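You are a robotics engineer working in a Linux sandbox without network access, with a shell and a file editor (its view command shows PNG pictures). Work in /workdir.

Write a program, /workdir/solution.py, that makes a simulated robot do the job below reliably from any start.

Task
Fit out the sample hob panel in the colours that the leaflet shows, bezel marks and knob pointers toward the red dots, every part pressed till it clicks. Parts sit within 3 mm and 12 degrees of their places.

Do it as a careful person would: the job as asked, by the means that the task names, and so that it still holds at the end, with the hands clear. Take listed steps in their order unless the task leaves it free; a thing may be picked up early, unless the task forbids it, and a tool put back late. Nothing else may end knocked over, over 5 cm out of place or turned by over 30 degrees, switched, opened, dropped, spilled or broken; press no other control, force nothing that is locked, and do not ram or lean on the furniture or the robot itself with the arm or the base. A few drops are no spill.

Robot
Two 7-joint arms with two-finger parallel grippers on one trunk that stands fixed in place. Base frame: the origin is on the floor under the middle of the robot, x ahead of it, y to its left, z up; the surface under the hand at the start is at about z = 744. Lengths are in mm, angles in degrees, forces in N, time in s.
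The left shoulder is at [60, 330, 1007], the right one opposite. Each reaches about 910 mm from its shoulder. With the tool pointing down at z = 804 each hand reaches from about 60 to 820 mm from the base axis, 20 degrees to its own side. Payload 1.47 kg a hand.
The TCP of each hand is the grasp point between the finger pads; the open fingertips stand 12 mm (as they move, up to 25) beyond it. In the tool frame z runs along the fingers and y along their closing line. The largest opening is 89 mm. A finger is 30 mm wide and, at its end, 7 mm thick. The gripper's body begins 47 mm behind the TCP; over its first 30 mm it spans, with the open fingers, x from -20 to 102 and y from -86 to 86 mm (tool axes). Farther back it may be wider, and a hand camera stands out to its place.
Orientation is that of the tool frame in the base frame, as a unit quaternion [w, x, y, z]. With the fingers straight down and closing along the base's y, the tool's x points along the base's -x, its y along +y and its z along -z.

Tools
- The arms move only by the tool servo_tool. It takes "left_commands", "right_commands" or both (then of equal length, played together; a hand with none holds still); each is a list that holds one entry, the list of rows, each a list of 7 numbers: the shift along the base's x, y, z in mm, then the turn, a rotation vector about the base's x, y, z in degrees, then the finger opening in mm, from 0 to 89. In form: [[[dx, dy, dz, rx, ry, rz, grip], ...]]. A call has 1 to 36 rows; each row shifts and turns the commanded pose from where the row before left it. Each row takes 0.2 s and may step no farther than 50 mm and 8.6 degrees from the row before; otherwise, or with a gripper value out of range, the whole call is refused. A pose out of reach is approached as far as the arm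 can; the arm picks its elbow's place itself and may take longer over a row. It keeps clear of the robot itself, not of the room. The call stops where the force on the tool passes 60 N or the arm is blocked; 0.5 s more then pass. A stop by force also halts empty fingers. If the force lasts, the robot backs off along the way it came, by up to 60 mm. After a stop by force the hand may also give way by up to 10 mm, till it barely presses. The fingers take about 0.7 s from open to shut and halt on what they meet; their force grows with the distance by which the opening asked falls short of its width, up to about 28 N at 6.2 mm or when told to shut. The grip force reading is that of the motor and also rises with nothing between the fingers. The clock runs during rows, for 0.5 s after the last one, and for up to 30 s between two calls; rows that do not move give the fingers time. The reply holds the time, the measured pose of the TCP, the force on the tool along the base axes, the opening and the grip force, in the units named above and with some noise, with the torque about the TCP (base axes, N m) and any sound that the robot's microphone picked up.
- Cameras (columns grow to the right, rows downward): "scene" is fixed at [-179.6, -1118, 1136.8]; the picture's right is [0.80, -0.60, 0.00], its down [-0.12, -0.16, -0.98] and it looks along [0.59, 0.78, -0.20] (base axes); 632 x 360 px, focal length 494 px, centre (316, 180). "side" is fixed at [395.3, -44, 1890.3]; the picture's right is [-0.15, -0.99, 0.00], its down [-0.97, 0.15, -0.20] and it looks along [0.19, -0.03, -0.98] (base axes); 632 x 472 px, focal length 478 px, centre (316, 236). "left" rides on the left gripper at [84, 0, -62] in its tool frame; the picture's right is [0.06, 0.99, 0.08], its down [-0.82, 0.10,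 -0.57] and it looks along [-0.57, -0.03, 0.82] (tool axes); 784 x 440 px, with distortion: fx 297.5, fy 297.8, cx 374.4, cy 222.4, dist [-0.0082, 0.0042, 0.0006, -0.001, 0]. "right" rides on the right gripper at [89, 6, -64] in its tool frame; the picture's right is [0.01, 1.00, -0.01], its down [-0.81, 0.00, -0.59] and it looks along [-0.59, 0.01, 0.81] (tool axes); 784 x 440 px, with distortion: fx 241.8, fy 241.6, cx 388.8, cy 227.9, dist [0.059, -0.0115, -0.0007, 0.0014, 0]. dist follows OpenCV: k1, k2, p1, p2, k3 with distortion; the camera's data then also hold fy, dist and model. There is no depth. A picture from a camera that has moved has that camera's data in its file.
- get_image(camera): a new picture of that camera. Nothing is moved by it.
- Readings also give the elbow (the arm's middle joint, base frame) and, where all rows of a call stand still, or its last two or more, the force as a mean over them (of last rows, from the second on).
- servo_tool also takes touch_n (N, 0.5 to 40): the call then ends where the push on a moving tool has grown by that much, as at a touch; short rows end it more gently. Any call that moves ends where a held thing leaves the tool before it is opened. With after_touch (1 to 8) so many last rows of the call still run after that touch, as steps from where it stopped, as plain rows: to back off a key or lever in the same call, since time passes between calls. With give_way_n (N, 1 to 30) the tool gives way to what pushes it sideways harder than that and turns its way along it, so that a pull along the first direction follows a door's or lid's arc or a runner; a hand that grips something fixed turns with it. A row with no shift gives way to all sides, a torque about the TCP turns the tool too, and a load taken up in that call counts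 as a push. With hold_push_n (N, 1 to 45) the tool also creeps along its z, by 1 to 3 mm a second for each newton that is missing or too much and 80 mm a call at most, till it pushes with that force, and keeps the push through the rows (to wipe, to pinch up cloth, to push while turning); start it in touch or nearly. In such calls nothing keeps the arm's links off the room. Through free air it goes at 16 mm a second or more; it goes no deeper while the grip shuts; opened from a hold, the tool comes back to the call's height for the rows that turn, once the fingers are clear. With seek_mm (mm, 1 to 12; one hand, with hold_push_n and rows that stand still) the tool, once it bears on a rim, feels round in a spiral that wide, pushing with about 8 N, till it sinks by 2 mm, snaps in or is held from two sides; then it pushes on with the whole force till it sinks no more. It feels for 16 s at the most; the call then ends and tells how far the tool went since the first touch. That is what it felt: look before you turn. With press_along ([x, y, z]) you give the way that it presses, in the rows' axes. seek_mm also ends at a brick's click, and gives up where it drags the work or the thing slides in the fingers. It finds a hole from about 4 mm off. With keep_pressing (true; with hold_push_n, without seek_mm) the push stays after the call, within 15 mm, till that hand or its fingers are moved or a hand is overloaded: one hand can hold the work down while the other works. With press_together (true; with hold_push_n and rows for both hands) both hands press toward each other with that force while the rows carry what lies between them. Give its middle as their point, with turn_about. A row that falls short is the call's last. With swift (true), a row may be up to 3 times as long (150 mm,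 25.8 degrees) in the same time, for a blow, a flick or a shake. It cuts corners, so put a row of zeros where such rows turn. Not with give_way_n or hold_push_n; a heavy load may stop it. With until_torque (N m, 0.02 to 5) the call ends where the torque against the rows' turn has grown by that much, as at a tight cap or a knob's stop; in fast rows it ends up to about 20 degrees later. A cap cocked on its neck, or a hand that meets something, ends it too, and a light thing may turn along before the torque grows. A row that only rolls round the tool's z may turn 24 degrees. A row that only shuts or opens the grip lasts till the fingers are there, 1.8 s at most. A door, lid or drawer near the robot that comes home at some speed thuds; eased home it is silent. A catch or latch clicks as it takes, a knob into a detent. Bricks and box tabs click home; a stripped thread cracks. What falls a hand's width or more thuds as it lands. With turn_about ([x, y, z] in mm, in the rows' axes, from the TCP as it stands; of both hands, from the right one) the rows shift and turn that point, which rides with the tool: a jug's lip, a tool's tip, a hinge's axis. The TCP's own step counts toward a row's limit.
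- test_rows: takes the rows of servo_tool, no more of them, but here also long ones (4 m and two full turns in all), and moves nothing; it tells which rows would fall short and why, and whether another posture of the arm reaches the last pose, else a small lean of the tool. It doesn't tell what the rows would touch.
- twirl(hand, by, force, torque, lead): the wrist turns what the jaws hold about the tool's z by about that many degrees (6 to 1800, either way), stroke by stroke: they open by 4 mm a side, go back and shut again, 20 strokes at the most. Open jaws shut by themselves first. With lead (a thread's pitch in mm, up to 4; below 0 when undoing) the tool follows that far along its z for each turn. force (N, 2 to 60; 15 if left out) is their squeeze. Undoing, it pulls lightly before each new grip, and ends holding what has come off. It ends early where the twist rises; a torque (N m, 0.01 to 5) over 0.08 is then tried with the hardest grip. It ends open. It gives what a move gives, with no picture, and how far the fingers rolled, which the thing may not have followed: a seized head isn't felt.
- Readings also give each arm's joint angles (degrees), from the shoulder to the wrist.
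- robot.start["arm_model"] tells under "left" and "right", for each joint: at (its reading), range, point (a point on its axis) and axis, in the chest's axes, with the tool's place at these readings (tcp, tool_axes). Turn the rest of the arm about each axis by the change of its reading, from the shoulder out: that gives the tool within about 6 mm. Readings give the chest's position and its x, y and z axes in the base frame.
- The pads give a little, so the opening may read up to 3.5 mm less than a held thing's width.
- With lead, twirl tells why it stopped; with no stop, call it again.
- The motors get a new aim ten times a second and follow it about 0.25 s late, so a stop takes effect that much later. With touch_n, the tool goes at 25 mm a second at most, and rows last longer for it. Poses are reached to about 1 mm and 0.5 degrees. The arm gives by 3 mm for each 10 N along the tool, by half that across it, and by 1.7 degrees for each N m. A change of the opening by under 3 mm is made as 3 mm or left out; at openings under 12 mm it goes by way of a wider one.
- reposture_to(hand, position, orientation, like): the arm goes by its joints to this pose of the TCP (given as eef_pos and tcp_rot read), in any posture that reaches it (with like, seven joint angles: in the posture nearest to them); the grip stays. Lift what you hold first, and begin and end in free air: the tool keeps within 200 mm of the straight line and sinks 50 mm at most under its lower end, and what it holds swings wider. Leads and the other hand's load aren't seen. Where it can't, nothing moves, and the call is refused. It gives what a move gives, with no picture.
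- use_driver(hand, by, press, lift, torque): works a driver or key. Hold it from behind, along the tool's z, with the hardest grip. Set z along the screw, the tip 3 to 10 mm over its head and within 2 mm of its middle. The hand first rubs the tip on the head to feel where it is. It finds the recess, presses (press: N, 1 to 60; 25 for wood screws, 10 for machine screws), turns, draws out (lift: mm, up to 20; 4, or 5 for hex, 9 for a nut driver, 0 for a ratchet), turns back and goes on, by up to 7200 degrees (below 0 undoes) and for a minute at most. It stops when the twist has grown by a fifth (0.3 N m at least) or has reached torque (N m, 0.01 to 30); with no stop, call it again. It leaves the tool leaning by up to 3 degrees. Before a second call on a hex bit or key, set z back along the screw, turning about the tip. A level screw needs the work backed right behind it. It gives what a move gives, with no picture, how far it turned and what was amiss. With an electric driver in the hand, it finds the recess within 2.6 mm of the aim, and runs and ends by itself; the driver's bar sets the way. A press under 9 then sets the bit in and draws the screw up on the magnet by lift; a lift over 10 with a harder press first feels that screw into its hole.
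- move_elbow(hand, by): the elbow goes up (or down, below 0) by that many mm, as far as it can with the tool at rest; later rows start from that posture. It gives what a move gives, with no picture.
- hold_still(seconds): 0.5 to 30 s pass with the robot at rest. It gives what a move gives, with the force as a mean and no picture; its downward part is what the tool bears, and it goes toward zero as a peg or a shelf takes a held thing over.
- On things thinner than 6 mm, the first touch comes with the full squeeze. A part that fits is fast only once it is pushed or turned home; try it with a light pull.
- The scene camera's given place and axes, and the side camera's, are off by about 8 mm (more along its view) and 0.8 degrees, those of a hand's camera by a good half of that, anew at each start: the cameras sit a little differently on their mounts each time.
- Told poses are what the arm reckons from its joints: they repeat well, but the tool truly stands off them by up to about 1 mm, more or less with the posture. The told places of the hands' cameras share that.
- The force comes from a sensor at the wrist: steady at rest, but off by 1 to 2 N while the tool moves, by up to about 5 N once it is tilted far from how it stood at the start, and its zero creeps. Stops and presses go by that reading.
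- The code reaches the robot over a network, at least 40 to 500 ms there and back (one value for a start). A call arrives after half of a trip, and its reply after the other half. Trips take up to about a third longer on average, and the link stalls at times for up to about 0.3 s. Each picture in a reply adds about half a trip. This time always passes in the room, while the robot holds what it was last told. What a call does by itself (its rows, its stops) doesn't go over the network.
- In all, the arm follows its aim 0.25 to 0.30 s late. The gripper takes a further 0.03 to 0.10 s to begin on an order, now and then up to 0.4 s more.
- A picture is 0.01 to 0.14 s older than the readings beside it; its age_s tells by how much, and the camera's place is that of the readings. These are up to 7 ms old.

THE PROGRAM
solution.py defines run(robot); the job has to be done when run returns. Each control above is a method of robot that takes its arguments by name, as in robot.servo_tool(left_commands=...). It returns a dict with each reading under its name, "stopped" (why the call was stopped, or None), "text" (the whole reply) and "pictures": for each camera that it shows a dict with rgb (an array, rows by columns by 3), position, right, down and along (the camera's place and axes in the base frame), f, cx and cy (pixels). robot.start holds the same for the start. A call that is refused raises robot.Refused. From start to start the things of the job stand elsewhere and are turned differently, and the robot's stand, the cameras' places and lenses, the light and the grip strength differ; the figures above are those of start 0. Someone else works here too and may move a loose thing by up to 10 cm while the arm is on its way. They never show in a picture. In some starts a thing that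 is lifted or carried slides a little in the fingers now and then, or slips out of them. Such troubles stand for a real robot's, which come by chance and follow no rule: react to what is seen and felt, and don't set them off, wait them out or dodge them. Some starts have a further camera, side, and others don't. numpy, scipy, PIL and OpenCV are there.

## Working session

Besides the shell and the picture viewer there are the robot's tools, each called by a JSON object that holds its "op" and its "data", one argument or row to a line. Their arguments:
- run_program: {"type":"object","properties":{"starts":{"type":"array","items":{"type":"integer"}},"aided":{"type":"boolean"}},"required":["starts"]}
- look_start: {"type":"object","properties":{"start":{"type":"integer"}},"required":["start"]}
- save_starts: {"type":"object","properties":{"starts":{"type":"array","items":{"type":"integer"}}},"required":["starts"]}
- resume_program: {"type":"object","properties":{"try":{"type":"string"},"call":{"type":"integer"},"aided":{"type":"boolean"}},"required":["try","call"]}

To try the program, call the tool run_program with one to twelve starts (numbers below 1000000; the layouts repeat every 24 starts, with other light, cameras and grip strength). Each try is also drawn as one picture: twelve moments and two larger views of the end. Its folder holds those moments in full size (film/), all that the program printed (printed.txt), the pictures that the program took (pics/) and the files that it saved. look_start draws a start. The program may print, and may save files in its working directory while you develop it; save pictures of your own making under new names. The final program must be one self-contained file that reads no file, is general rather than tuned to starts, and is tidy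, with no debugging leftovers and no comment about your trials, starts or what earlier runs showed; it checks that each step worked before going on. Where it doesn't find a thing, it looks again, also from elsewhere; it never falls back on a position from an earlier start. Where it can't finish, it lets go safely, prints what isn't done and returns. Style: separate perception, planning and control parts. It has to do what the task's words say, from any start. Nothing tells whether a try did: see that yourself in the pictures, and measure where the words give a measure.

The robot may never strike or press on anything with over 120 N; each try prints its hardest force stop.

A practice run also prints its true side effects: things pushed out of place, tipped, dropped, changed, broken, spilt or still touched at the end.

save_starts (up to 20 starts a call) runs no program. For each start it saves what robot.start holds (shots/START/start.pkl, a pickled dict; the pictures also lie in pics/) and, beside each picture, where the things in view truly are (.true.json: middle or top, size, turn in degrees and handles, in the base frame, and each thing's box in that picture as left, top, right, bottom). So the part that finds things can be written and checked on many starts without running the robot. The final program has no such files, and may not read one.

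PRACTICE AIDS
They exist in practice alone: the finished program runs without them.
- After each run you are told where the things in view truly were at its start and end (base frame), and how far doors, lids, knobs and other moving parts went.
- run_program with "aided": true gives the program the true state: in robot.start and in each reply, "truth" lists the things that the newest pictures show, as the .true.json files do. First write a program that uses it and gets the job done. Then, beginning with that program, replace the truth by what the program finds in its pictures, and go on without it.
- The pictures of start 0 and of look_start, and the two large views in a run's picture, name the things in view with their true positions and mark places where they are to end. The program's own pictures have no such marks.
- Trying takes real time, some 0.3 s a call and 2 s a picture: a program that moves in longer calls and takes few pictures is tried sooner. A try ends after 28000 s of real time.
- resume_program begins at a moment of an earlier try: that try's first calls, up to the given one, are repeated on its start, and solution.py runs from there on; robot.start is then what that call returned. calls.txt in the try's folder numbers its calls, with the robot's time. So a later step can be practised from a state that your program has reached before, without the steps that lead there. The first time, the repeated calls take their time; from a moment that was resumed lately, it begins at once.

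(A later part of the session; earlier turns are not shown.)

```bash
cd /workdir && cat src/10_head.py src/20_view.py src/30_panel.py
```

```text
"""Fits out the sample hob panel: bezels, knobs, centre caps, spark key and timer lens.

The file has five parts: the model of the robot and the kit, perception, planning, control
and the job itself. Lengths are in mm, angles in degrees, forces in N, places in the base frame.
"""

import copy
import functools
import itertools
import math
import time
from dataclasses import dataclass, field, replace

import cv2
import numpy as np
from scipy import ndimage
from scipy.optimize import least_squares, linear_sum_assignment, minimize
from scipy.spatial.transform import Rotation

# ======================================================================================
# Model: the robot, the kit and a little geometry
# ======================================================================================

UP = np.array([0.0, 0.0, 1.0])
SIDE = {"left": 1.0, "right": -1.0}
SHOULDER = {hand: np.array([60.0, 330.0 * side, 1007.0]) for hand, side in SIDE.items()}
ROUGH_TABLE_Z = 742.0
OPEN = 89.0

# The panel at scale 1. Its u runs from spindle 1 along the row, its v toward the red dots.
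PANEL_HEIGHT = 22.0
PANEL_U = (-55.0, 357.0)
PANEL_V = 46.0
SPINDLE_U = (0.0, 70.0, 140.0, 210.0)
SPINDLE_HEIGHT = 21.0
TIMER_U = 280.0
TIMER_FRAME = (30.0, 20.0, 4.5)  # half its length, half its width, its height
STUD_U = 332.0
BOSSES = [(u, 15.0, 8.0) for u in SPINDLE_U] + [(STUD_U, 4.0, 11.0)]  # u, radius, height
POSTS = BOSSES + [(u, 3.0, SPINDLE_HEIGHT) for u in SPINDLE_U]
RED_DOTS = [(u, 35.55) for u in SPINDLE_U]
NUMERALS = [(-0.28, -36.66), (69.88, -36.42), (140.42, -36.18), (210.45, -36.06)]
PANEL_MARKS = np.array([(u, v, 0.0) for u, v in RED_DOTS + NUMERALS])

LEAFLET_SLOPE = 55.0
LEAFLET_HEIGHT = 275.0


@dataclass(frozen=True)
class Kind:
    """A sort of part, at scale 1."""

    name: str
    sections: tuple      # (radius, from height, to height); for the lens, half of its width
    grip_height: float   # of the fingertips over its foot
    top_grip: float      # how much of it a second hand takes, from its top
    seat_height: float   # of its foot over the panel's plate once it has clicked
    lead_in: float       # from meeting its seat's rim down to there
    press_gap: float = 0.0  # finger opening that bears on its top
    length: float = 0.0  # of a part that isn't round
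    pointed: bool = False

    @property
    def height(self):
        return self.sections[-1][2]

    @property
    def width(self):
        return 2 * self.sections[-1][0]

    @property
    def foot_width(self):
        return 2 * self.sections[0][0]

    @property
    def radius(self):
        return math.hypot(max(self.width, self.foot_width), self.length) / 2


BEZEL = Kind("bezel", ((27.0, 0.0, 9.0),), 1.0, 10.0, 0.0, 8.0, press_gap=30.0, pointed=True)
KNOB = Kind("knob", ((20.5, 0.0, 2.0), (16.5, 2.0, 25.8)), 7.0, 15.0, 9.0, 12.0, pointed=True)
CAP = Kind("cap", ((10.0, 0.0, 7.0), (13.2, 7.0, 12.3)), 5.0, 5.0, 28.1, 6.7)
KEY = Kind("spark key", ((11.0, 0.0, 17.2),), 3.0, 8.0, 0.0, 11.5)
LENS = Kind("timer lens", ((17.0, 0.0, 15.0),), 5.0, 11.0, 0.5, 4.5, length=52.0)
BEZEL_BORE = 15.3
CLICK_TRAVEL = 1.3  # a part rests that much higher in its seat until it is pressed

# Hue in degrees; None for the colours that have none.
KNOB_COLOURS = {"black": None, "white": None, "red": 3.0, "purple": 263.0}
CAP_COLOURS = {"white": None, "yellow": 51.0, "orange": 23.0, "blue": 221.0}


def wrap(angle, period=360.0):
    return (angle + period / 2) % period - period / 2


def heading(vector):
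    return math.degrees(math.atan2(vector[1], vector[0]))


def direction(angle):
    """The level unit vector, or vectors, at a heading."""
    angle = np.radians(angle)
    return np.stack([np.cos(angle), np.sin(angle), np.zeros_like(angle)], axis=-1)


def turn(axis, angle):
    """The matrix of a turn about the base's "x", "y" or "z"."""
    first, second = {"x": (1, 2), "y": (2, 0), "z": (0, 1)}[axis]
    matrix = np.eye(3)
    matrix[first, first] = matrix[second, second] = math.cos(math.radians(angle))
    matrix[second, first] = math.sin(math.radians(angle))
    matrix[first, second] = -matrix[second, first]
    return matrix


def turn_by(vector):
    return Rotation.from_rotvec(vector, degrees=True).as_matrix()


def turn_between(before, after):
    return Rotation.from_matrix(after @ before.T).as_rotvec(degrees=True)


def at_height(point, z):
    return np.array([point[0], point[1], z], float)


def level_distance(a, b):
    return math.hypot(a[0] - b[0], a[1] - b[1])


def box_corners(xs, ys, zs):
    return np.array(list(itertools.product(xs, ys, zs)), float)


def level_grid(xs, ys, z=0.0):
    """Points of a level plane, laid out as a picture: x along its rows, y down its columns."""
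    x, y = np.meshgrid(xs, ys)
    return np.stack([x, y, np.full(x.shape, z)], axis=-1)


def rim(radius, z):
    return radius * direction(np.arange(0.0, 360.0, 10.0)) + z * UP


@functools.lru_cache(maxsize=None)
def pieces(kind):
    """The convex pieces of an upright part at scale 1, as points, with its foot at the origin."""
    if kind.length:
        return np.array([box_corners((-kind.length / 2, kind.length / 2), (-half, half), heights)
                         for half, *heights in kind.sections])
    return np.array([np.vstack([rim(radius, low), rim(radius, high)])
                     for radius, low, high in kind.sections])


def tool_axes(yaw, lean=0.0):
    """The tool with its camera side at the heading yaw and its fingers leaning that way."""
    return turn("z", yaw) @ turn("y", -lean) @ np.diag([1.0, -1.0, -1.0])


def tip_length(gap):
    """How far the fingertips stand beyond the TCP; they swing on links of 55 mm."""
    return math.sqrt(55.0 ** 2 - (gap / 2 - 9.0) ** 2) - 30.0


def gripper_blocks(gap):
    """The gripper as boxes in the tool frame, each as its ranges of x, y and z."""
    tip, half = tip_length(gap), gap / 2
    blocks = []
    for side in (-1, 1):
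        for thickness, near, far in ((7.5, 0, 18), (13.0, 18, 40), (20.0, 40, 50), (34.0, 50, 75)):
            blocks.append(((-15.0, 15.0), (side * half, side * (half + thickness)),
                           (tip - far, tip - near)))
    return blocks


@dataclass
class Panel:
    origin: np.ndarray  # the foot of spindle 1 on the plate
    yaw: float          # heading of u
    scale: float = 1.0  # of the whole kit

    def to_base(self, points):
        return self.origin + self.scale * np.asarray(points, float) @ turn("z", self.yaw).T

    def from_base(self, points):
        return (np.asarray(points, float) - self.origin) @ turn("z", self.yaw) / self.scale

    @property
    def table_z(self):
        return self.origin[2] - self.scale * PANEL_HEIGHT

    @property
    def middle(self):
        return self.to_base([np.mean(PANEL_U), 0.0, 0.0])

    @property
    def dots_heading(self):
        return self.yaw + 90.0

    @property
    def body(self):
        return self.to_base(box_corners(PANEL_U, (-PANEL_V, PANEL_V), (-PANEL_HEIGHT, 0.0)))

    @property
    def plate(self):
        return self.body[1::2]

    @property
    def black_pieces(self):
        """Its walls, its bosses and its timer, each by its corners."""
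        edges = self.body.reshape(4, 2, 3)
        walls = [np.vstack(edges[[a, b]]) for a, b in ((0, 1), (1, 3), (3, 2), (2, 0))]
        bosses = [np.vstack([rim(radius, 0.0), rim(radius, top)])[::3] + [u, 0.0, 0.0]
                  for u, radius, top in BOSSES]
        timer = box_corners((-1.0, 1.0), (-1.0, 1.0), (0.0, 1.0)) * TIMER_FRAME + [TIMER_U, 0.0, 0.0]
        return walls + [self.to_base(points) for points in (*bosses, timer)]


@dataclass
class Leaflet:
    foot: np.ndarray  # the middle of its lower edge
    yaw: float        # the heading in which it is read, left to right
    width: float

    @property
    def axes(self):
        """To the right, up the sheet and out of it."""
        return turn("z", self.yaw) @ turn("x", LEAFLET_SLOPE)

    def to_base(self, points):
        return self.foot + np.asarray(points, float) @ self.axes.T

    def from_base(self, points):
        return (np.asarray(points, float) - self.foot) @ self.axes

    @property
    def corners(self):
        length = LEAFLET_HEIGHT / math.sin(math.radians(LEAFLET_SLOPE))
        return self.to_base(box_corners((-self.width / 2, self.width / 2), (0, length), (0,)))

    @property
    def chart(self):
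        """The middle of the drawing 'from above'."""
        return self.to_base([0.30 * self.width, 0.17 * self.width, 0.0])


@dataclass(eq=False)
class Part:
    kind: Kind
    foot: np.ndarray     # the point under its middle, as low as it reaches
    colour: str = ""
    angle: float = None  # heading of its mark or long side; if it is tipped, of its top
    tilt: float = 0.0    # 0 when upright, 180 when upside down
    spin: float = 0.0    # of a tipped part about its own axis
    score: float = 0.0   # how well the pictures matched
    hue: float = None

    @property
    def name(self):
        return f"{self.colour} {self.kind.name}".strip()

    @property
    def tipped(self):
        return 0.0 < self.tilt < 180.0

    @property
    def axes(self):
        return turn("z", self.angle or 0.0) @ turn("y", self.tilt) @ turn("z", self.spin)

    @property
    def look(self):
        """The sort of surface that it shows to a camera."""
        if self.kind is BEZEL or self.colour == "white":
            return "grey"
        if self.kind is KEY or self.colour == "black":
            return "dim"
        return "cool" if self.colour in ("blue", "purple") else "warm"

    def shape(self, scale):
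        """Its convex pieces as it lies, from its middle."""
        return scale * (pieces(self.kind) - self.kind.height / 2 * UP) @ self.axes.T

    def middle(self, scale):
        return self.foot - self.shape(scale)[..., 2].min() * UP


def overlap(a, b):
    """Whether two parts are too near each other to be both there."""
    return level_distance(a.foot, b.foot) < 0.4 * (a.kind.width + b.kind.width)


class Trouble(Exception):
    """A step did not work."""


class Gone(Trouble):
    """A part is no longer where it stood."""


# ======================================================================================
# Perception
# ======================================================================================


def ramp(values, zero, one):
    """A soft threshold: 0 at the first bound, 1 at the second."""
    return np.clip((values - zero) / (one - zero), 0.0, 1.0)


def disc(radius):
    size = 2 * int(round(radius)) + 1
    return cv2.getStructuringElement(cv2.MORPH_ELLIPSE, (size, size))


def hue_of(rgb):
    return float(cv2.cvtColor(np.float32([[rgb]]), cv2.COLOR_RGB2HSV)[0, 0, 0])


def fill_hull(mask, points, value=1):
    hull = cv2.convexHull(np.round(np.clip(points, -4000, 4000) * 16).astype(np.int32))
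    cv2.fillConvexPoly(mask, hull, value, shift=4)


class View:
    """A picture of a hand camera, with the place of that camera and of its gripper."""

    def __init__(self, picture, hand, gap, tcp=np.zeros(3), tool=np.eye(3)):
        """The TCP and the tool's axes are given in the camera's frame."""
        self.hand, self.gap = hand, gap
        self.rgb = np.asarray(picture["rgb"], np.float32)
        self.position = np.array(picture["position"], float)
        told = np.column_stack([picture["right"], picture["down"], picture["along"]])
        self.axes = Rotation.from_matrix(told).as_matrix()
        self.tcp, self.tool = self.position + self.axes @ tcp, self.axes @ tool
        self.focal = np.array([picture["f"], picture.get("fy", picture["f"])])
        self.centre = np.array([picture["cx"], picture["cy"]])
        self.distortion = np.array(picture.get("dist", np.zeros(5)), float)

    def corrected(self, mount_error, white=None):
        """The same picture with the camera shifted and turned on its mount and its cast removed."""
        view = copy.copy(self)
        view.position = self.position + self.axes @ mount_error[:3]
        view.axes = self.axes @ turn_by(mount_error[3:])
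        if white is not None:
            view.rgb = self.rgb / np.asarray(white, np.float32)
        return view

    def project(self, points):
        local = (np.asarray(points, float) - self.position) @ self.axes
        depth = np.maximum(local[..., 2], 1.0)
        x, y = local[..., 0] / depth, local[..., 1] / depth
        k1, k2, p1, p2, k3 = self.distortion
        r2 = x * x + y * y
        near = r2 < 4.5
        r2 = np.minimum(r2, 4.5)
        radial = 1 + r2 * (k1 + r2 * (k2 + r2 * k3))
        column = x * radial + near * (2 * p1 * x * y + p2 * (r2 + 2 * x * x))
        row = y * radial + near * (2 * p2 * x * y + p1 * (r2 + 2 * y * y))
        return np.stack([column, row], axis=-1) * self.focal + self.centre

    def sample(self, image, grid):
        """What an image of this view holds at a grid of points; zero outside of it."""
        pixels = np.clip(self.project(grid), -10, 4000).astype(np.float32)
        return cv2.remap(image, pixels, None, cv2.INTER_LINEAR)

    def cover(self, solids, margin):
        """1 where none of these convex solids, each given by its corners, is in the picture."""
        mask = np.zeros(self.rgb.shape[:2], np.uint8)
        steps = np.linspace(0.0, 1.0, 25)[:, None, None, None]
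        for corners in solids:
            points = (corners[:, None] * steps + corners[None] * (1 - steps)).reshape(-1, 3)
            local = (points - self.position) @ self.axes
            ahead = local[:, 2] > 0.2 * np.linalg.norm(local, axis=1)
            if ahead.sum() > 2:
                fill_hull(mask, self.project(points[ahead]))
        return 1.0 - cv2.dilate(mask, disc(margin)).astype(np.float32)

    def unhidden(self, margin=3):
        """1 where the gripper doesn't hide the room."""
        blocks = gripper_blocks(self.gap) + [((-40.0, 40.0), (-60.0, 60.0), (-110.0, -45.0))]
        return self.cover([self.tcp + box_corners(*b) @ self.tool.T for b in blocks], margin)


class Hues:
    """How much each pixel of a view looks like the green table or like one sort of surface."""

    def __init__(self, view, margin=3):
        self.seen = view.unhidden(margin)
        logs = np.log(cv2.GaussianBlur(view.rgb, (0, 0), 0.7) + 8.0)
        red, blue = logs[..., 0] - logs[..., 1], logs[..., 2] - logs[..., 1]
        level = logs.max(axis=-1)
        green = (red < -0.13) & (blue < 0.0) & (blue > red - 0.05) & (level > 3.9) & (self.seen > 0)
        if green.sum() < 2000:
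            table_red, table_level = -0.3, np.median(level)
        else:
            table_red, table_level = np.median(red[green]), np.median(level[green])
        level = level - table_level
        ungreen = ramp(red, 0.7 * table_red, 0.3 * table_red)
        self.level = level
        self.cool = ramp(blue, 0.06, 0.26)
        self.warm = ungreen * ramp(np.maximum(red, red - blue), 0.22, 0.38) * (1 - self.cool)
        self.red = ramp(red, 0.25, 0.6) * (red > blue)
        self.warm = np.maximum(self.warm, self.red)
        self.cool = self.cool * (1 - self.red)
        plain = (1 - self.warm) * (1 - self.cool)
        self.dark = ramp(level, -0.42, -0.72) * plain
        self.grey = ungreen * plain * (1 - self.dark)
        self.pale = self.grey * ramp(level, -0.3, -0.1)
        self.table = (1 - ungreen) * (1 - self.cool) * (1 - self.dark)


def plan_view(views, layer, z, step):
    """The mean of one layer of the views' hues over a level plane, and that plane's points."""
    grid = level_grid(np.arange(260.0, 1150.0, step), np.arange(-900.0, 900.0, step), z)
    total = np.zeros(grid.shape[:2], np.float32)
    weights = np.full(grid.shape[:2], 1e-6, np.float32)
    for view in views:
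        hues = Hues(view, margin=14)
        steepness = (view.position[2] - z) / np.linalg.norm(grid - view.position, axis=-1)
        weight = view.sample(hues.seen, grid) * steepness ** 6
        total += weight * view.sample(layer(hues), grid)
        weights += weight
    return total / weights, grid


# ---- The panel, which also serves to calibrate the hand cameras ----------------------


def find_panel(views):
    """The panel's rough place: a pale plate with four dark bosses and a dark timer."""
    step, z = 4.0, ROUGH_TABLE_Z + PANEL_HEIGHT
    pale, grid = plan_view(views, lambda hues: hues.pale, z, step)
    span = np.arange(-60, 61) * step
    offsets, middle = level_grid(span, span), np.array([np.mean(PANEL_U), 0.0, 0.0])
    best_score, best = 0.45, None
    for yaw in np.arange(-180.0, 180.0, 2.5):
        u, v, _ = np.moveaxis(offsets @ turn("z", yaw) + middle, -1, 0)
        outside = np.maximum(np.abs(u - middle[0]) - np.ptp(PANEL_U) / 2, np.abs(v) - PANEL_V)
        to_boss = np.min([np.hypot(u - s, v) for s in SPINDLE_U], axis=0) - 14.0
        to_dark = np.minimum(to_boss, np.maximum(np.abs(u - TIMER_U) - 29.0, np.abs(v) - 19.0))
        plate, dark = (outside < -3) & (to_dark > 3), to_dark < -2
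        border = (outside > 4) & (outside < 20)
        kernel = plate / plate.sum() - 0.6 * dark / dark.sum() - 0.4 * border / border.sum()
        _, score, _, (column, row) = cv2.minMaxLoc(cv2.filter2D(pale, -1, kernel))
        if score > best_score:
            best_score, best = score, Panel(grid[row, column] - turn("z", yaw) @ middle, yaw)
    return best


def find_mark(view, panel, centre, is_dot, reach):
    """The middle, in the panel's frame, of a red dot or a numeral near a point of the plate."""
    step = 0.4
    span = np.arange(-reach, reach, step)
    grid = centre + level_grid(span, span)
    patch = view.sample(view.rgb, panel.to_base(grid))
    brightness = patch.mean(axis=-1)
    plate = np.percentile(brightness, 70)
    if plate < 60:
        return None
    if is_dot:
        ink = (patch[..., 0] - patch[..., 1]) / plate
        ink -= np.median(ink[brightness >= plate])
    else:
        ink = 1 - brightness / cv2.morphologyEx(brightness + 1, cv2.MORPH_CLOSE, disc(4 / step))
    blocked = cv2.morphologyEx(np.uint8(patch.max(axis=-1) < 0.4 * plate), cv2.MORPH_OPEN,
                               disc(2 / step))
    blocked[[0, -1]] = blocked[:, [0, -1]] = 1
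    blocked = cv2.dilate(blocked, disc(2)) > 0
    labels, count = ndimage.label(ink > 0.22)
    found = []
    for blob in (labels == label for label in range(1, count + 1)):
        extent = np.ptp(grid[blob], axis=0)[:2]
        low, high = ((5.5, 5.5), (10.0, 10.0)) if is_dot else ((5.0, 9.5), (10.5, 13.5))
        if np.all(extent > low) and np.all(extent < high) and not blocked[blob].any():
            weight = (ink - 0.2) * blob
            found.append((grid * weight[..., None]).sum(axis=(0, 1)) / weight.sum())
    return min(found, key=lambda point: np.linalg.norm(point - centre), default=None)


def find_marks(view, panel, reach):
    """The pixels of the panel's dots and numerals in a view, by their index in PANEL_MARKS."""
    found, shift = {}, np.zeros(3)
    for index, mark in enumerate(PANEL_MARKS):
        is_dot = index < len(RED_DOTS)
        if index == len(RED_DOTS) and found:
            shift = np.median([point - PANEL_MARKS[i] for i, point in found.items()], axis=0)
        ray = panel.to_base(mark) - view.position
        if -ray[2] > 0.45 * np.linalg.norm(ray):
            point = find_mark(view, panel, mark + shift, is_dot, reach if is_dot else 12.0)
            if point is not None:
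                found[index] = point
    return {index: view.project(panel.to_base(point)) for index, point in found.items()}


def calibrate(views, panel):
    """Fits the panel's place and scale and each camera's error on its mount to the views."""
    errors = {hand: np.zeros(6) for hand in SIDE}
    spread = np.tile([5.0, 5.0, 5.0, 0.5, 0.5, 0.5], 2)

    def unpack(x):
        return Panel(x[:3], x[3], x[4] / 100), dict(zip(SIDE, x[5:].reshape(2, 6)))

    def misses(x, sightings):
        trial, trial_errors = unpack(x)
        marks = trial.to_base(PANEL_MARKS)
        pixels = [view.corrected(trial_errors[view.hand]).project(marks[list(found)])
                  - list(found.values()) for view, found in sightings if found]
        return np.concatenate([*(p.ravel() for p in pixels), 0.3 * x[5:] / spread,
                               [0.03 * (x[4] - 100), 0.02 * (trial.table_z - ROUGH_TABLE_Z)]])

    for reach, tolerance in ((26.0, 2.0), (16.0, 0.5), (11.0, 0.3)):
        sightings = [(view, find_marks(view.corrected(errors[view.hand]), panel, reach))
                     for view in views]
        guess = np.concatenate([panel.origin, [panel.yaw, 100 * panel.scale], *errors.values()])
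        fit = least_squares(misses, guess, args=(sightings,), loss="soft_l1", f_scale=tolerance)
        panel, errors = unpack(fit.x)
    counts = {hand: sum(len(found) for view, found in sightings if view.hand == hand)
              for hand in SIDE}
    return panel, errors, counts, float(np.median(np.abs(fit.fun)))


def plate_tint(views, panel):
    """The colour cast of a camera, taken from the panel's grey plate."""
    spots = panel.to_base(level_grid([35.0, 105.0, 175.0], np.linspace(-36.0, 36.0, 9)))
    colours = np.concatenate([view.sample(view.rgb, spots).reshape(-1, 3) for view in views])
    colours = colours[(colours.min(axis=1) > 80) & (colours.max(axis=1) < 248)]
    if len(colours) < 10:
        return np.ones(3)
    return np.median(colours / colours.mean(axis=1, keepdims=True), axis=0)
```

```bash
cd /workdir && cat src/40_leaflet.py src/50_parts.py src/55_stray.py
```

```text
# ---- The leaflet ----------------------------------------------------------------------


def find_leaflet(views, panel):
    """The leaflet, by the edge on which its big pale sheet stands behind the panel."""
    step = 3.0
    pale, grid = plan_view(views, lambda hues: hues.pale, panel.table_z, step)
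    behind = panel.from_base(grid)[..., 1] * np.sign(direction(panel.dots_heading)[0]) > 90
    sheet = cv2.morphologyEx(np.uint8((pale > 0.5) & behind), cv2.MORPH_CLOSE, disc(1))
    sheet = cv2.morphologyEx(np.uint8(ndimage.binary_fill_holes(sheet)), cv2.MORPH_OPEN,
                             np.ones((25, 7), np.uint8))
    labels, count = ndimage.label(sheet)
    if not count:
        return None
    sheet = labels == 1 + np.argmax(np.bincount(labels.ravel())[1:])
    rows = np.flatnonzero(sheet.any(axis=1))
    front = grid[rows, sheet[rows].argmax(axis=1)]
    lines = [(a, np.cross(UP, b - a) / np.linalg.norm(b - a))
             for a, b in itertools.combinations(front[::8], 2)]
    if not lines:
        return None
    edge = front[max((np.abs((front - a) @ normal) < 5.0 for a, normal in lines), key=np.sum)]
    slope, offset = np.polyfit(edge[:, 1], edge[:, 0], 1)
    right, left = (np.array([slope * y + offset, y, panel.table_z]) for y in edge[[0, -1], 1])
    width = level_distance(left, right)
    return Leaflet((left + right) / 2, heading(right - left), width) if 340 < width < 540 else None


def find_chart(view, leaflet):
    """The leaflet's drawing of the panel from above, straightened to 2 pixels a panel's mm."""
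    step = 0.4
    grid = level_grid(np.arange(-130.0, 130.0, step), np.arange(-45.0, 45.0, step))
    sheet = view.sample(view.rgb, leaflet.chart + grid @ leaflet.axes.T)
    paper = np.percentile(sheet.reshape(-1, 3), 75, axis=0)
    ink = ndimage.binary_fill_holes(cv2.blur((sheet / paper).mean(axis=-1), (3, 3)) < 0.76)
    ink = cv2.morphologyEx(np.uint8(ink), cv2.MORPH_OPEN, np.ones((15, 15), np.uint8))
    for contour in cv2.findContours(ink, cv2.RETR_EXTERNAL, cv2.CHAIN_APPROX_NONE)[0]:
        box = cv2.boxPoints(cv2.minAreaRect(contour))
        corners = box[[np.argmax(box @ way) for way in ((-1, -1), (1, -1), (-1, 1))]]
        length, height = np.linalg.norm(corners[1:] - corners[0], axis=1)
        if (110.0 < length * step < 190.0 and 4.0 < length / height < 5.0
                and cv2.contourArea(contour) > 0.88 * length * height):
            size = int(2 * np.ptp(PANEL_U)), int(4 * PANEL_V)
            warp = cv2.getAffineTransform(corners, np.float32([(0, 0), (size[0], 0), (0, size[1])]))
            return cv2.warpAffine(np.float32(sheet / paper), warp, size)
    return None


def colour_misfits(rgb, colours):
    """How badly a printed colour fits each of the named ones."""
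    chroma = (1 - rgb.min() / rgb.max()) * direction(hue_of(rgb))
    return np.array([np.linalg.norm(chroma - (0.0 if hue is None else 0.6 * direction(hue)))
                     for hue in colours.values()])


def chart_misfits(chart):
    """For the knobs and for the caps, how badly each place of the chart fits each colour."""
    x, y, _ = np.moveaxis(level_grid(*[np.arange(-30.0, 30.1, 0.5)] * 2), -1, 0)
    radius = np.hypot(x, y)
    bezel = np.float32(np.exp(-(radius - 23.0) ** 2 / 3) - np.exp(-(radius - 26.5) ** 2 / 3))
    knobs, caps = [], []
    for u in SPINDLE_U:
        left = int(2 * (u - PANEL_U[0] - 38.0))
        near = chart[22:-22, left:left + 153]
        column, row = cv2.minMaxLoc(cv2.matchTemplate(near.mean(axis=-1), bezel, cv2.TM_CCOEFF))[3]
        drawing = near[row:row + len(y), column:column + len(x)]
        caps.append(colour_misfits(drawing[radius < 8.0].mean(axis=0), CAP_COLOURS))
        ring = drawing[(np.abs(radius - 17.0) < 1.5) & (y < 10.0)].mean(axis=0)
        pointer = drawing[(np.abs(x) < 1.6) & (np.abs(y - 17.0) < 2.0)].mean()
        # Black and white knobs both print grey from above; only the white one has a dark pointer.
        pale_pointer = np.clip(np.log(pointer / ring.mean()), -0.5, 0.5)
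        knobs.append(colour_misfits(ring, KNOB_COLOURS)
                     + [pale_pointer * (name == "white") for name in KNOB_COLOURS])
    return np.array([knobs, caps])


def best_order(misfits, colours):
    """The order of the colours that fits best, and its lead over the next best."""
    totals = sorted((misfits[range(len(order)), order].sum(), order)
                    for order in itertools.permutations(range(len(colours))))
    return [list(colours)[index] for index in totals[0][1]], totals[1][0] - totals[0][0]


# ---- The loose parts ------------------------------------------------------------------

GOOD_MATCH = 0.55


class Patch:
    """A small square of a level plane as one view shows it, on which outlines can be drawn."""

    def __init__(self, view, centre, reach, step):
        self.view, self.centre, self.step = view, centre, step
        self.half = int(reach / step)
        span = np.arange(-self.half, self.half + 1) * step
        pixels = view.project(centre + level_grid(span, span))
        self.pixels = np.clip(pixels, -10, 4000).astype(np.float32)

    def sample(self, image):
        return cv2.remap(image, self.pixels, None, cv2.INTER_LINEAR)

    def outline(self, points):
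        """The mask of what a convex solid through these points covers."""
        rays = points - self.view.position
        hits = self.view.position + rays * (self.centre[2] - self.view.position[2]) / rays[:, 2:]
        mask = np.zeros(self.pixels.shape[:2], np.uint8)
        fill_hull(mask, (hits - self.centre)[:, :2] / self.step + self.half)
        return mask

    def around(self, mask, width):
        return cv2.dilate(mask, disc(width / self.step)) - mask

    def mean_under(self, mask, layer, seen, play):
        """The layer's mean under the mask for each shift within the play, and the share seen."""
        n = int(play / self.step)
        kernel = np.float32(mask[n:-n, n:-n])
        total = cv2.matchTemplate(layer * seen, kernel, cv2.TM_CCORR)
        count = cv2.matchTemplate(seen, kernel, cv2.TM_CCORR)
        return total / np.maximum(count, 1.0), count / max(kernel.sum(), 1.0)

    def best_shift(self, scores):
        """The best score and its shift, between the steps."""
        top = scores.max()
        row, column = ndimage.center_of_mass(np.maximum(scores - top + 0.015, 0.0))
        middle = scores.shape[0] // 2
        return float(top), np.array([column - middle, row - middle, 0.0]) * self.step


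def surface_layers(hues):
    """For each look that a part can have, how much each pixel fits it."""
    dim = hues.dark + hues.grey - hues.pale
    return {"grey": hues.grey, "dim": dim, "warm": hues.warm, "cool": hues.cool,
            "ringed": dim + hues.warm, "amber": hues.warm * (1 - hues.red * 0.4) + 0.8 * hues.pale}


LOOKS = {"grey": (BEZEL, KNOB, CAP), "dim": (KNOB,), "warm": (KNOB, CAP), "cool": (KNOB, CAP),
         "ringed": (KEY,), "amber": (LENS,)}


class PartFinder:
    """Matches the outlines of the kit's parts against one view."""

    def __init__(self, view, scale, hidden=()):
        self.view, self.scale = view, scale
        self.hues = Hues(view)
        self.layers = surface_layers(self.hues)
        self.seen = self.hues.seen * view.cover(hidden, 2)

    def blobs(self, look, grid, allowed, step):
        """The middles of the patches of one look that are wide enough to be a part."""
        mask = (self.view.sample(self.layers[look] * self.seen, grid) > 0.5) & allowed
        if look == "grey":
            mask = ndimage.binary_fill_holes(cv2.morphologyEx(np.uint8(mask), cv2.MORPH_CLOSE,
                                                              disc(2)))
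        depth = cv2.GaussianBlur(cv2.distanceTransform(np.uint8(mask), cv2.DIST_L2, 5), (0, 0), 2)
        peaks = (depth == cv2.dilate(depth, disc(16 / step))) & (depth * step > 4.5)
        return grid[peaks & (depth * step < 40)]

    def match(self, kind, look, foot, angles, play, step):
        """The best place and turn of an upright part near a point, and its colour there."""
        scale = self.scale
        patch = Patch(self.view, foot + scale * kind.height * UP, 2.0 * kind.radius + 8 + play, step)
        seen, layer = patch.sample(self.seen), patch.sample(self.layers[look])

        def outline(points):
            return patch.outline(foot + scale * points)

        def contrast(inside, outside, values):
            fill, share = patch.mean_under(inside, values, seen, play)
            spill, _ = patch.mean_under(outside, values, seen, play)
            return (fill - spill) * ramp(share, 0.3, 0.7)

        results = []
        for angle in angles:
            points = np.vstack(pieces(kind)) @ turn("z", angle).T
            inside = whole = outline(points)
            outside = patch.around(whole, 4.0)
            if kind in (BEZEL, LENS):
                inside = outline(points[points[:, 2] > kind.height / 2])
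                outside = patch.around(inside, 4.0)
            if kind is BEZEL:
                bore = outline(rim(BEZEL_BORE, kind.height))
                inside, outside = inside - bore, outside + bore
            if kind is LENS:
                outside = patch.around(whole, 4.0)
            scores = contrast(inside, outside, layer)
            if kind is KEY:
                ring = outline(rim(7.3, kind.height)) - outline(rim(4.8, kind.height))
                marked = contrast(ring, whole - ring, patch.sample(self.hues.warm))
                scores = (0.7 * scores + 0.4 * marked) * ramp(marked, 0.05, 0.25)
            results.append((*patch.best_shift(scores), angle, inside))
        score, shift, angle, inside = max(results, key=lambda result: result[0])
        weight = (inside * layer * seen)[..., None] + 1e-9
        colour = (patch.sample(self.view.rgb) * weight).sum(axis=(0, 1)) / weight.sum()
        return Part(kind, foot + shift, angle=angle, score=score), colour

    def identify(self, kind, look, foot, palette):
        """The part of this kind and look near a point, or None."""
        part, _ = self.match(kind, look, foot, np.arange(0.0, 180.0, 15.0) if kind.length else [0.0],
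                             12.0, 1.2)
        if part.score < GOOD_MATCH - 0.12:
            return None
        angles = part.angle + np.arange(-9.0, 9.1, 1.5) if kind.length else [0.0]
        part, colour = self.match(kind, look, part.foot, angles, 3.0, 0.5)
        names = palette.get(kind, {})
        if names and look in ("grey", "dim"):
            part.colour = "white" if look == "grey" else "black"
        elif names:
            part.hue = hue_of(colour)
            part.colour = min((name for name in names if names[name] is not None),
                              key=lambda name: abs(wrap(names[name] - part.hue)))
        return part if part.score >= GOOD_MATCH else None

    def find_all(self, table_z, on_table, palette):
        """All upright parts that the view shows well on the part of the table that is asked for."""
        step, height = 2.0, self.view.position[2] - table_z
        span = np.arange(-1.5 * height, 1.5 * height, step)
        grid = at_height(self.view.position, table_z + 12.0) + level_grid(span, span)
        allowed = on_table(grid) & (np.hypot(span[:, None], span) < 1.5 * height)
        candidates = [self.identify(kind, look, at_height(blob, table_z), palette)
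                      for look, kinds in LOOKS.items()
                      for blob in self.blobs(look, grid, allowed, step) for kind in kinds]
        parts = []
        for part in sorted(filter(None, candidates), key=lambda p: -p.score - p.kind.radius / 100):
            if not any(overlap(part, other) for other in parts):
                parts.append(part)
        return [replace(part, angle=self.mark_angle(part)) if part.kind.pointed else part
                for part in parts if self.shows(part)]

    def shows(self, part):
        """Whether the part's place and a margin round it lie in plain sight."""
        if level_distance(part.foot, self.view.position) > 1.3 * (self.view.position - part.foot)[2]:
            return False
        edge = part.foot + self.scale * rim(part.kind.radius + 4, part.kind.height / 2)
        return self.view.sample(self.hues.seen, edge[None]).mean() > 0.85

    def is_bare(self, part):
        """Whether the view shows nothing but table where the part should be."""
        inside = part.middle(self.scale) + 0.8 * part.shape(self.scale)
        bare = self.view.sample(self.hues.table * self.seen, inside)
        return self.shows(part) and bare.mean() > 0.85

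    def mark_angle(self, part):
        return self.bezel_mark(part) if part.kind is BEZEL else self.knob_pointer(part)

    def bezel_mark(self, part):
        """The heading of the red triangle on a bezel's top, or None."""
        angles = np.arange(360.0)
        grid = np.linspace(19.0, 24.5, 8)[:, None, None] * direction(angles) + BEZEL.height * UP
        grid = part.foot + self.scale * grid
        rgb = self.view.sample(self.view.rgb, grid)
        redness = (rgb[..., 0] - rgb[..., 1]) / (rgb[..., 0] + 20.0)
        redness = ndimage.gaussian_filter1d(redness.mean(axis=0), 4, mode="wrap")
        redness -= ndimage.median_filter(redness, 75, mode="wrap")
        self.dbg = redness.max()
        return float(angles[redness.argmax()]) if redness.max() > 0.035 else None

    def knob_pointer(self, part):
        """The heading of a knob's pointer, which is dark on the white knob and else white."""
        patch = Patch(self.view, part.foot + self.scale * KNOB.height * UP, 44.0, 0.5)
        if part.colour == "white":
            layer = ramp(self.hues.level, -0.1, -0.5) * (1 - self.hues.table)
        else:
            layer = self.hues.pale
        skirt, body = (patch.outline(part.foot + self.scale * piece) for piece in pieces(KNOB))
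        on_green = patch.sample(self.hues.table)[patch.around(skirt | body, 4.0) > 0].mean() > 0.7
        evidence = patch.sample((layer - 0.3) * self.hues.seen) * (skirt | body | on_green)
        rib = box_corners((16.5, 20.3), (-2.0, 2.0), (4.0, 26.4))
        tab = box_corners((14.0, 20.3), (-2.0, 2.0), (26.4,))
        toward_camera = heading(self.view.position - part.foot)
        angles, scores = np.arange(0.0, 360.0, 1.5), []
        for angle in angles:
            side, top = (patch.outline(part.foot + self.scale * corners @ turn("z", angle).T)
                         for corners in (rib, tab))
            if abs(wrap(angle - toward_camera)) > 90:
                side &= 1 - body
            scores.append((evidence * (side | top)).sum() + (evidence * top).sum())
        scores = ndimage.gaussian_filter1d(scores, 1.0, mode="wrap") * patch.step ** 2
        self.dbg = scores.max()
        return float(angles[scores.argmax()]) if scores.max() > 2 else None


# ---- A part that was dropped, and may lie anywhere and on any side --------------------


class StrayFinder:
    """Looks for one part in several views, by the pixels that have its look and nothing explains."""

    def __init__(self, views, world, wanted):
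        self.views, self.world, self.wanted = views, world, wanted
        self.evidence = [self._evidence(view) for view in views]

    def _evidence(self, view):
        """1 where a pixel speaks for the part, -1 where against it, 0 where it can't tell."""
        hues, look = Hues(view), self.wanted.look
        layer = surface_layers(hues)["ringed" if self.wanted.kind is KEY else look]
        seen = hues.seen * view.cover(self.world.lookalikes(look), 3)
        if look == "grey":
            off_plate = view.cover([self.world.panel.plate], 2)
            layer = np.where(off_plate, layer, layer * self._outlined(view, hues, seen))
        return np.float32((2 * layer - 1) * seen)

    def _outlined(self, view, hues, seen):
        """What stands out from the grey plate by its edges alone."""
        level = cv2.GaussianBlur(hues.level, (0, 0), 0.8)
        edges = np.hypot(*np.gradient(level)) > 0.016
        plain = (hues.grey > 0.8) & (seen > 0) & (view.cover([self.world.panel.plate], 0) == 0)
        edges = np.uint8(edges) & cv2.erode(np.uint8(plain), disc(4))
        pixels_a_mm = view.focal[0] / (view.position - self.world.panel.origin)[2]
        return cv2.dilate(cv2.morphologyEx(edges, cv2.MORPH_CLOSE, disc(9 * pixels_a_mm)), disc(0))

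    def places(self, centre, reach):
        """Where, within reach of a point, the views agree on something of the part's size."""
        step, world = 2.0, self.world
        span = np.arange(-reach, reach, step)
        spot = np.float32(disc(0.8 * world.scale * self.wanted.kind.width / 2 / step))
        found = []
        for height in np.arange(10.0, 75.0, 10.0):
            grid = at_height(centre, world.table_z + height) + level_grid(span, span)
            votes = np.array([view.sample(evidence, grid)
                              for view, evidence in zip(self.views, self.evidence)])
            votes = votes.sum(axis=0) / (np.abs(votes).sum(axis=0) + 1.0)
            votes = cv2.filter2D(np.maximum(votes, 0.0), -1, spot / spot.sum())
            peaks = (votes == cv2.dilate(votes, disc(20 / step))) & (votes > 0.1)
            found += [(vote, point) for vote, point in zip(votes[peaks], grid[peaks])
                      if world.on_table(point)
                      and (height < 30.0 or world.clearance(point[None])[0] < 25.0)]
        places = []
        for _, point in sorted(found, key=lambda item: -item[0]):
            if all(level_distance(point, other) > 35.0 for other in places):
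                places.append(point)
        return places

    def _silhouette(self, view, corner, size, middle, shape, axis):
        mask = np.zeros((size, size), np.uint8)
        if self.wanted.kind is BEZEL:
            # Its mirror-like wall can't be told from the table, so only one face counts.
            face = np.split(shape[0], 2)[int(axis @ (view.position - middle) > 0)] + middle
            bore = face + (face.mean(axis=0) - face) * (1 - BEZEL_BORE / BEZEL.radius)
            fill_hull(mask, view.project(face) - corner)
            fill_hull(mask, view.project(bore) - corner, 0)
        else:
            for piece in view.project(middle + shape):
                fill_hull(mask, piece - corner)
        return mask

    def pose(self, place):
        """The part near a place, in the pose whose silhouettes fit the views best."""
        scale, table_z, size = self.world.scale, self.world.table_z, 181
        corners = [np.round(view.project(place)) - size // 2 for view in self.views]
        crops = [cv2.warpAffine(evidence, np.column_stack([np.eye(2), -corner]), (size, size))
                 for evidence, corner in zip(self.evidence, corners)]
        area = sum(np.pi * (view.focal[0] * scale * self.wanted.kind.width / 2
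                            / np.linalg.norm(view.position - place)) ** 2 for view in self.views)

        def posed(x):
            return replace(self.wanted, angle=4 * x[3], tilt=4 * x[4], spin=4 * x[5])

        def misfit(x):
            part, middle = posed(x), place + x[:3]
            shape, axis = part.shape(scale), part.axes[:, 2]
            total = sum((crop * self._silhouette(view, corner, size, middle, shape, axis)).sum()
                        for view, crop, corner in zip(self.views, crops, corners))
            sunk = max(table_z - 1.0 - middle[2] - shape[..., 2].min(), 0.0)
            return 0.02 * sunk - total / area

        def improve(x, free, step, tries):
            simplex = x[:free] + step * np.vstack([np.zeros(free), np.eye(free)])
            fit = minimize(lambda y: misfit(np.append(y, x[free:])), x[:free], method="Nelder-Mead",
                           options={"initial_simplex": simplex, "maxfev": tries})
            return np.append(fit.x, x[free:])

        is_round = not self.wanted.kind.length
        seeds = itertools.product(range(0, 360, 45), (10, 60, 95, 170), (0,) if is_round else (0, 90))
        fits = [improve(np.array([0, 0, 0, *seed]) / 4, 3, 5.0, 30) for seed in seeds]
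        for count, step in ((8, 4.0), (3, 1.5)):
            fits = [improve(x, 6 - is_round, step, 150) for x in sorted(fits, key=misfit)[:count]]
        best = min(fits, key=misfit)
        part = posed(best)
        angle, tilt, spin = Rotation.from_matrix(part.axes).as_euler("ZYZ", degrees=True)
        foot = place + best[:3] + part.shape(scale)[..., 2].min() * UP
        if foot[2] < table_z + 6.0:
            foot[2] = table_z
        if tilt < 14.0 or tilt > 166.0:
            angle, tilt, spin = heading(part.axes[:, 0]), 180.0 * (tilt > 90.0), 0.0
        return replace(part, foot=foot, angle=angle, tilt=tilt, spin=spin, score=-misfit(best))
```

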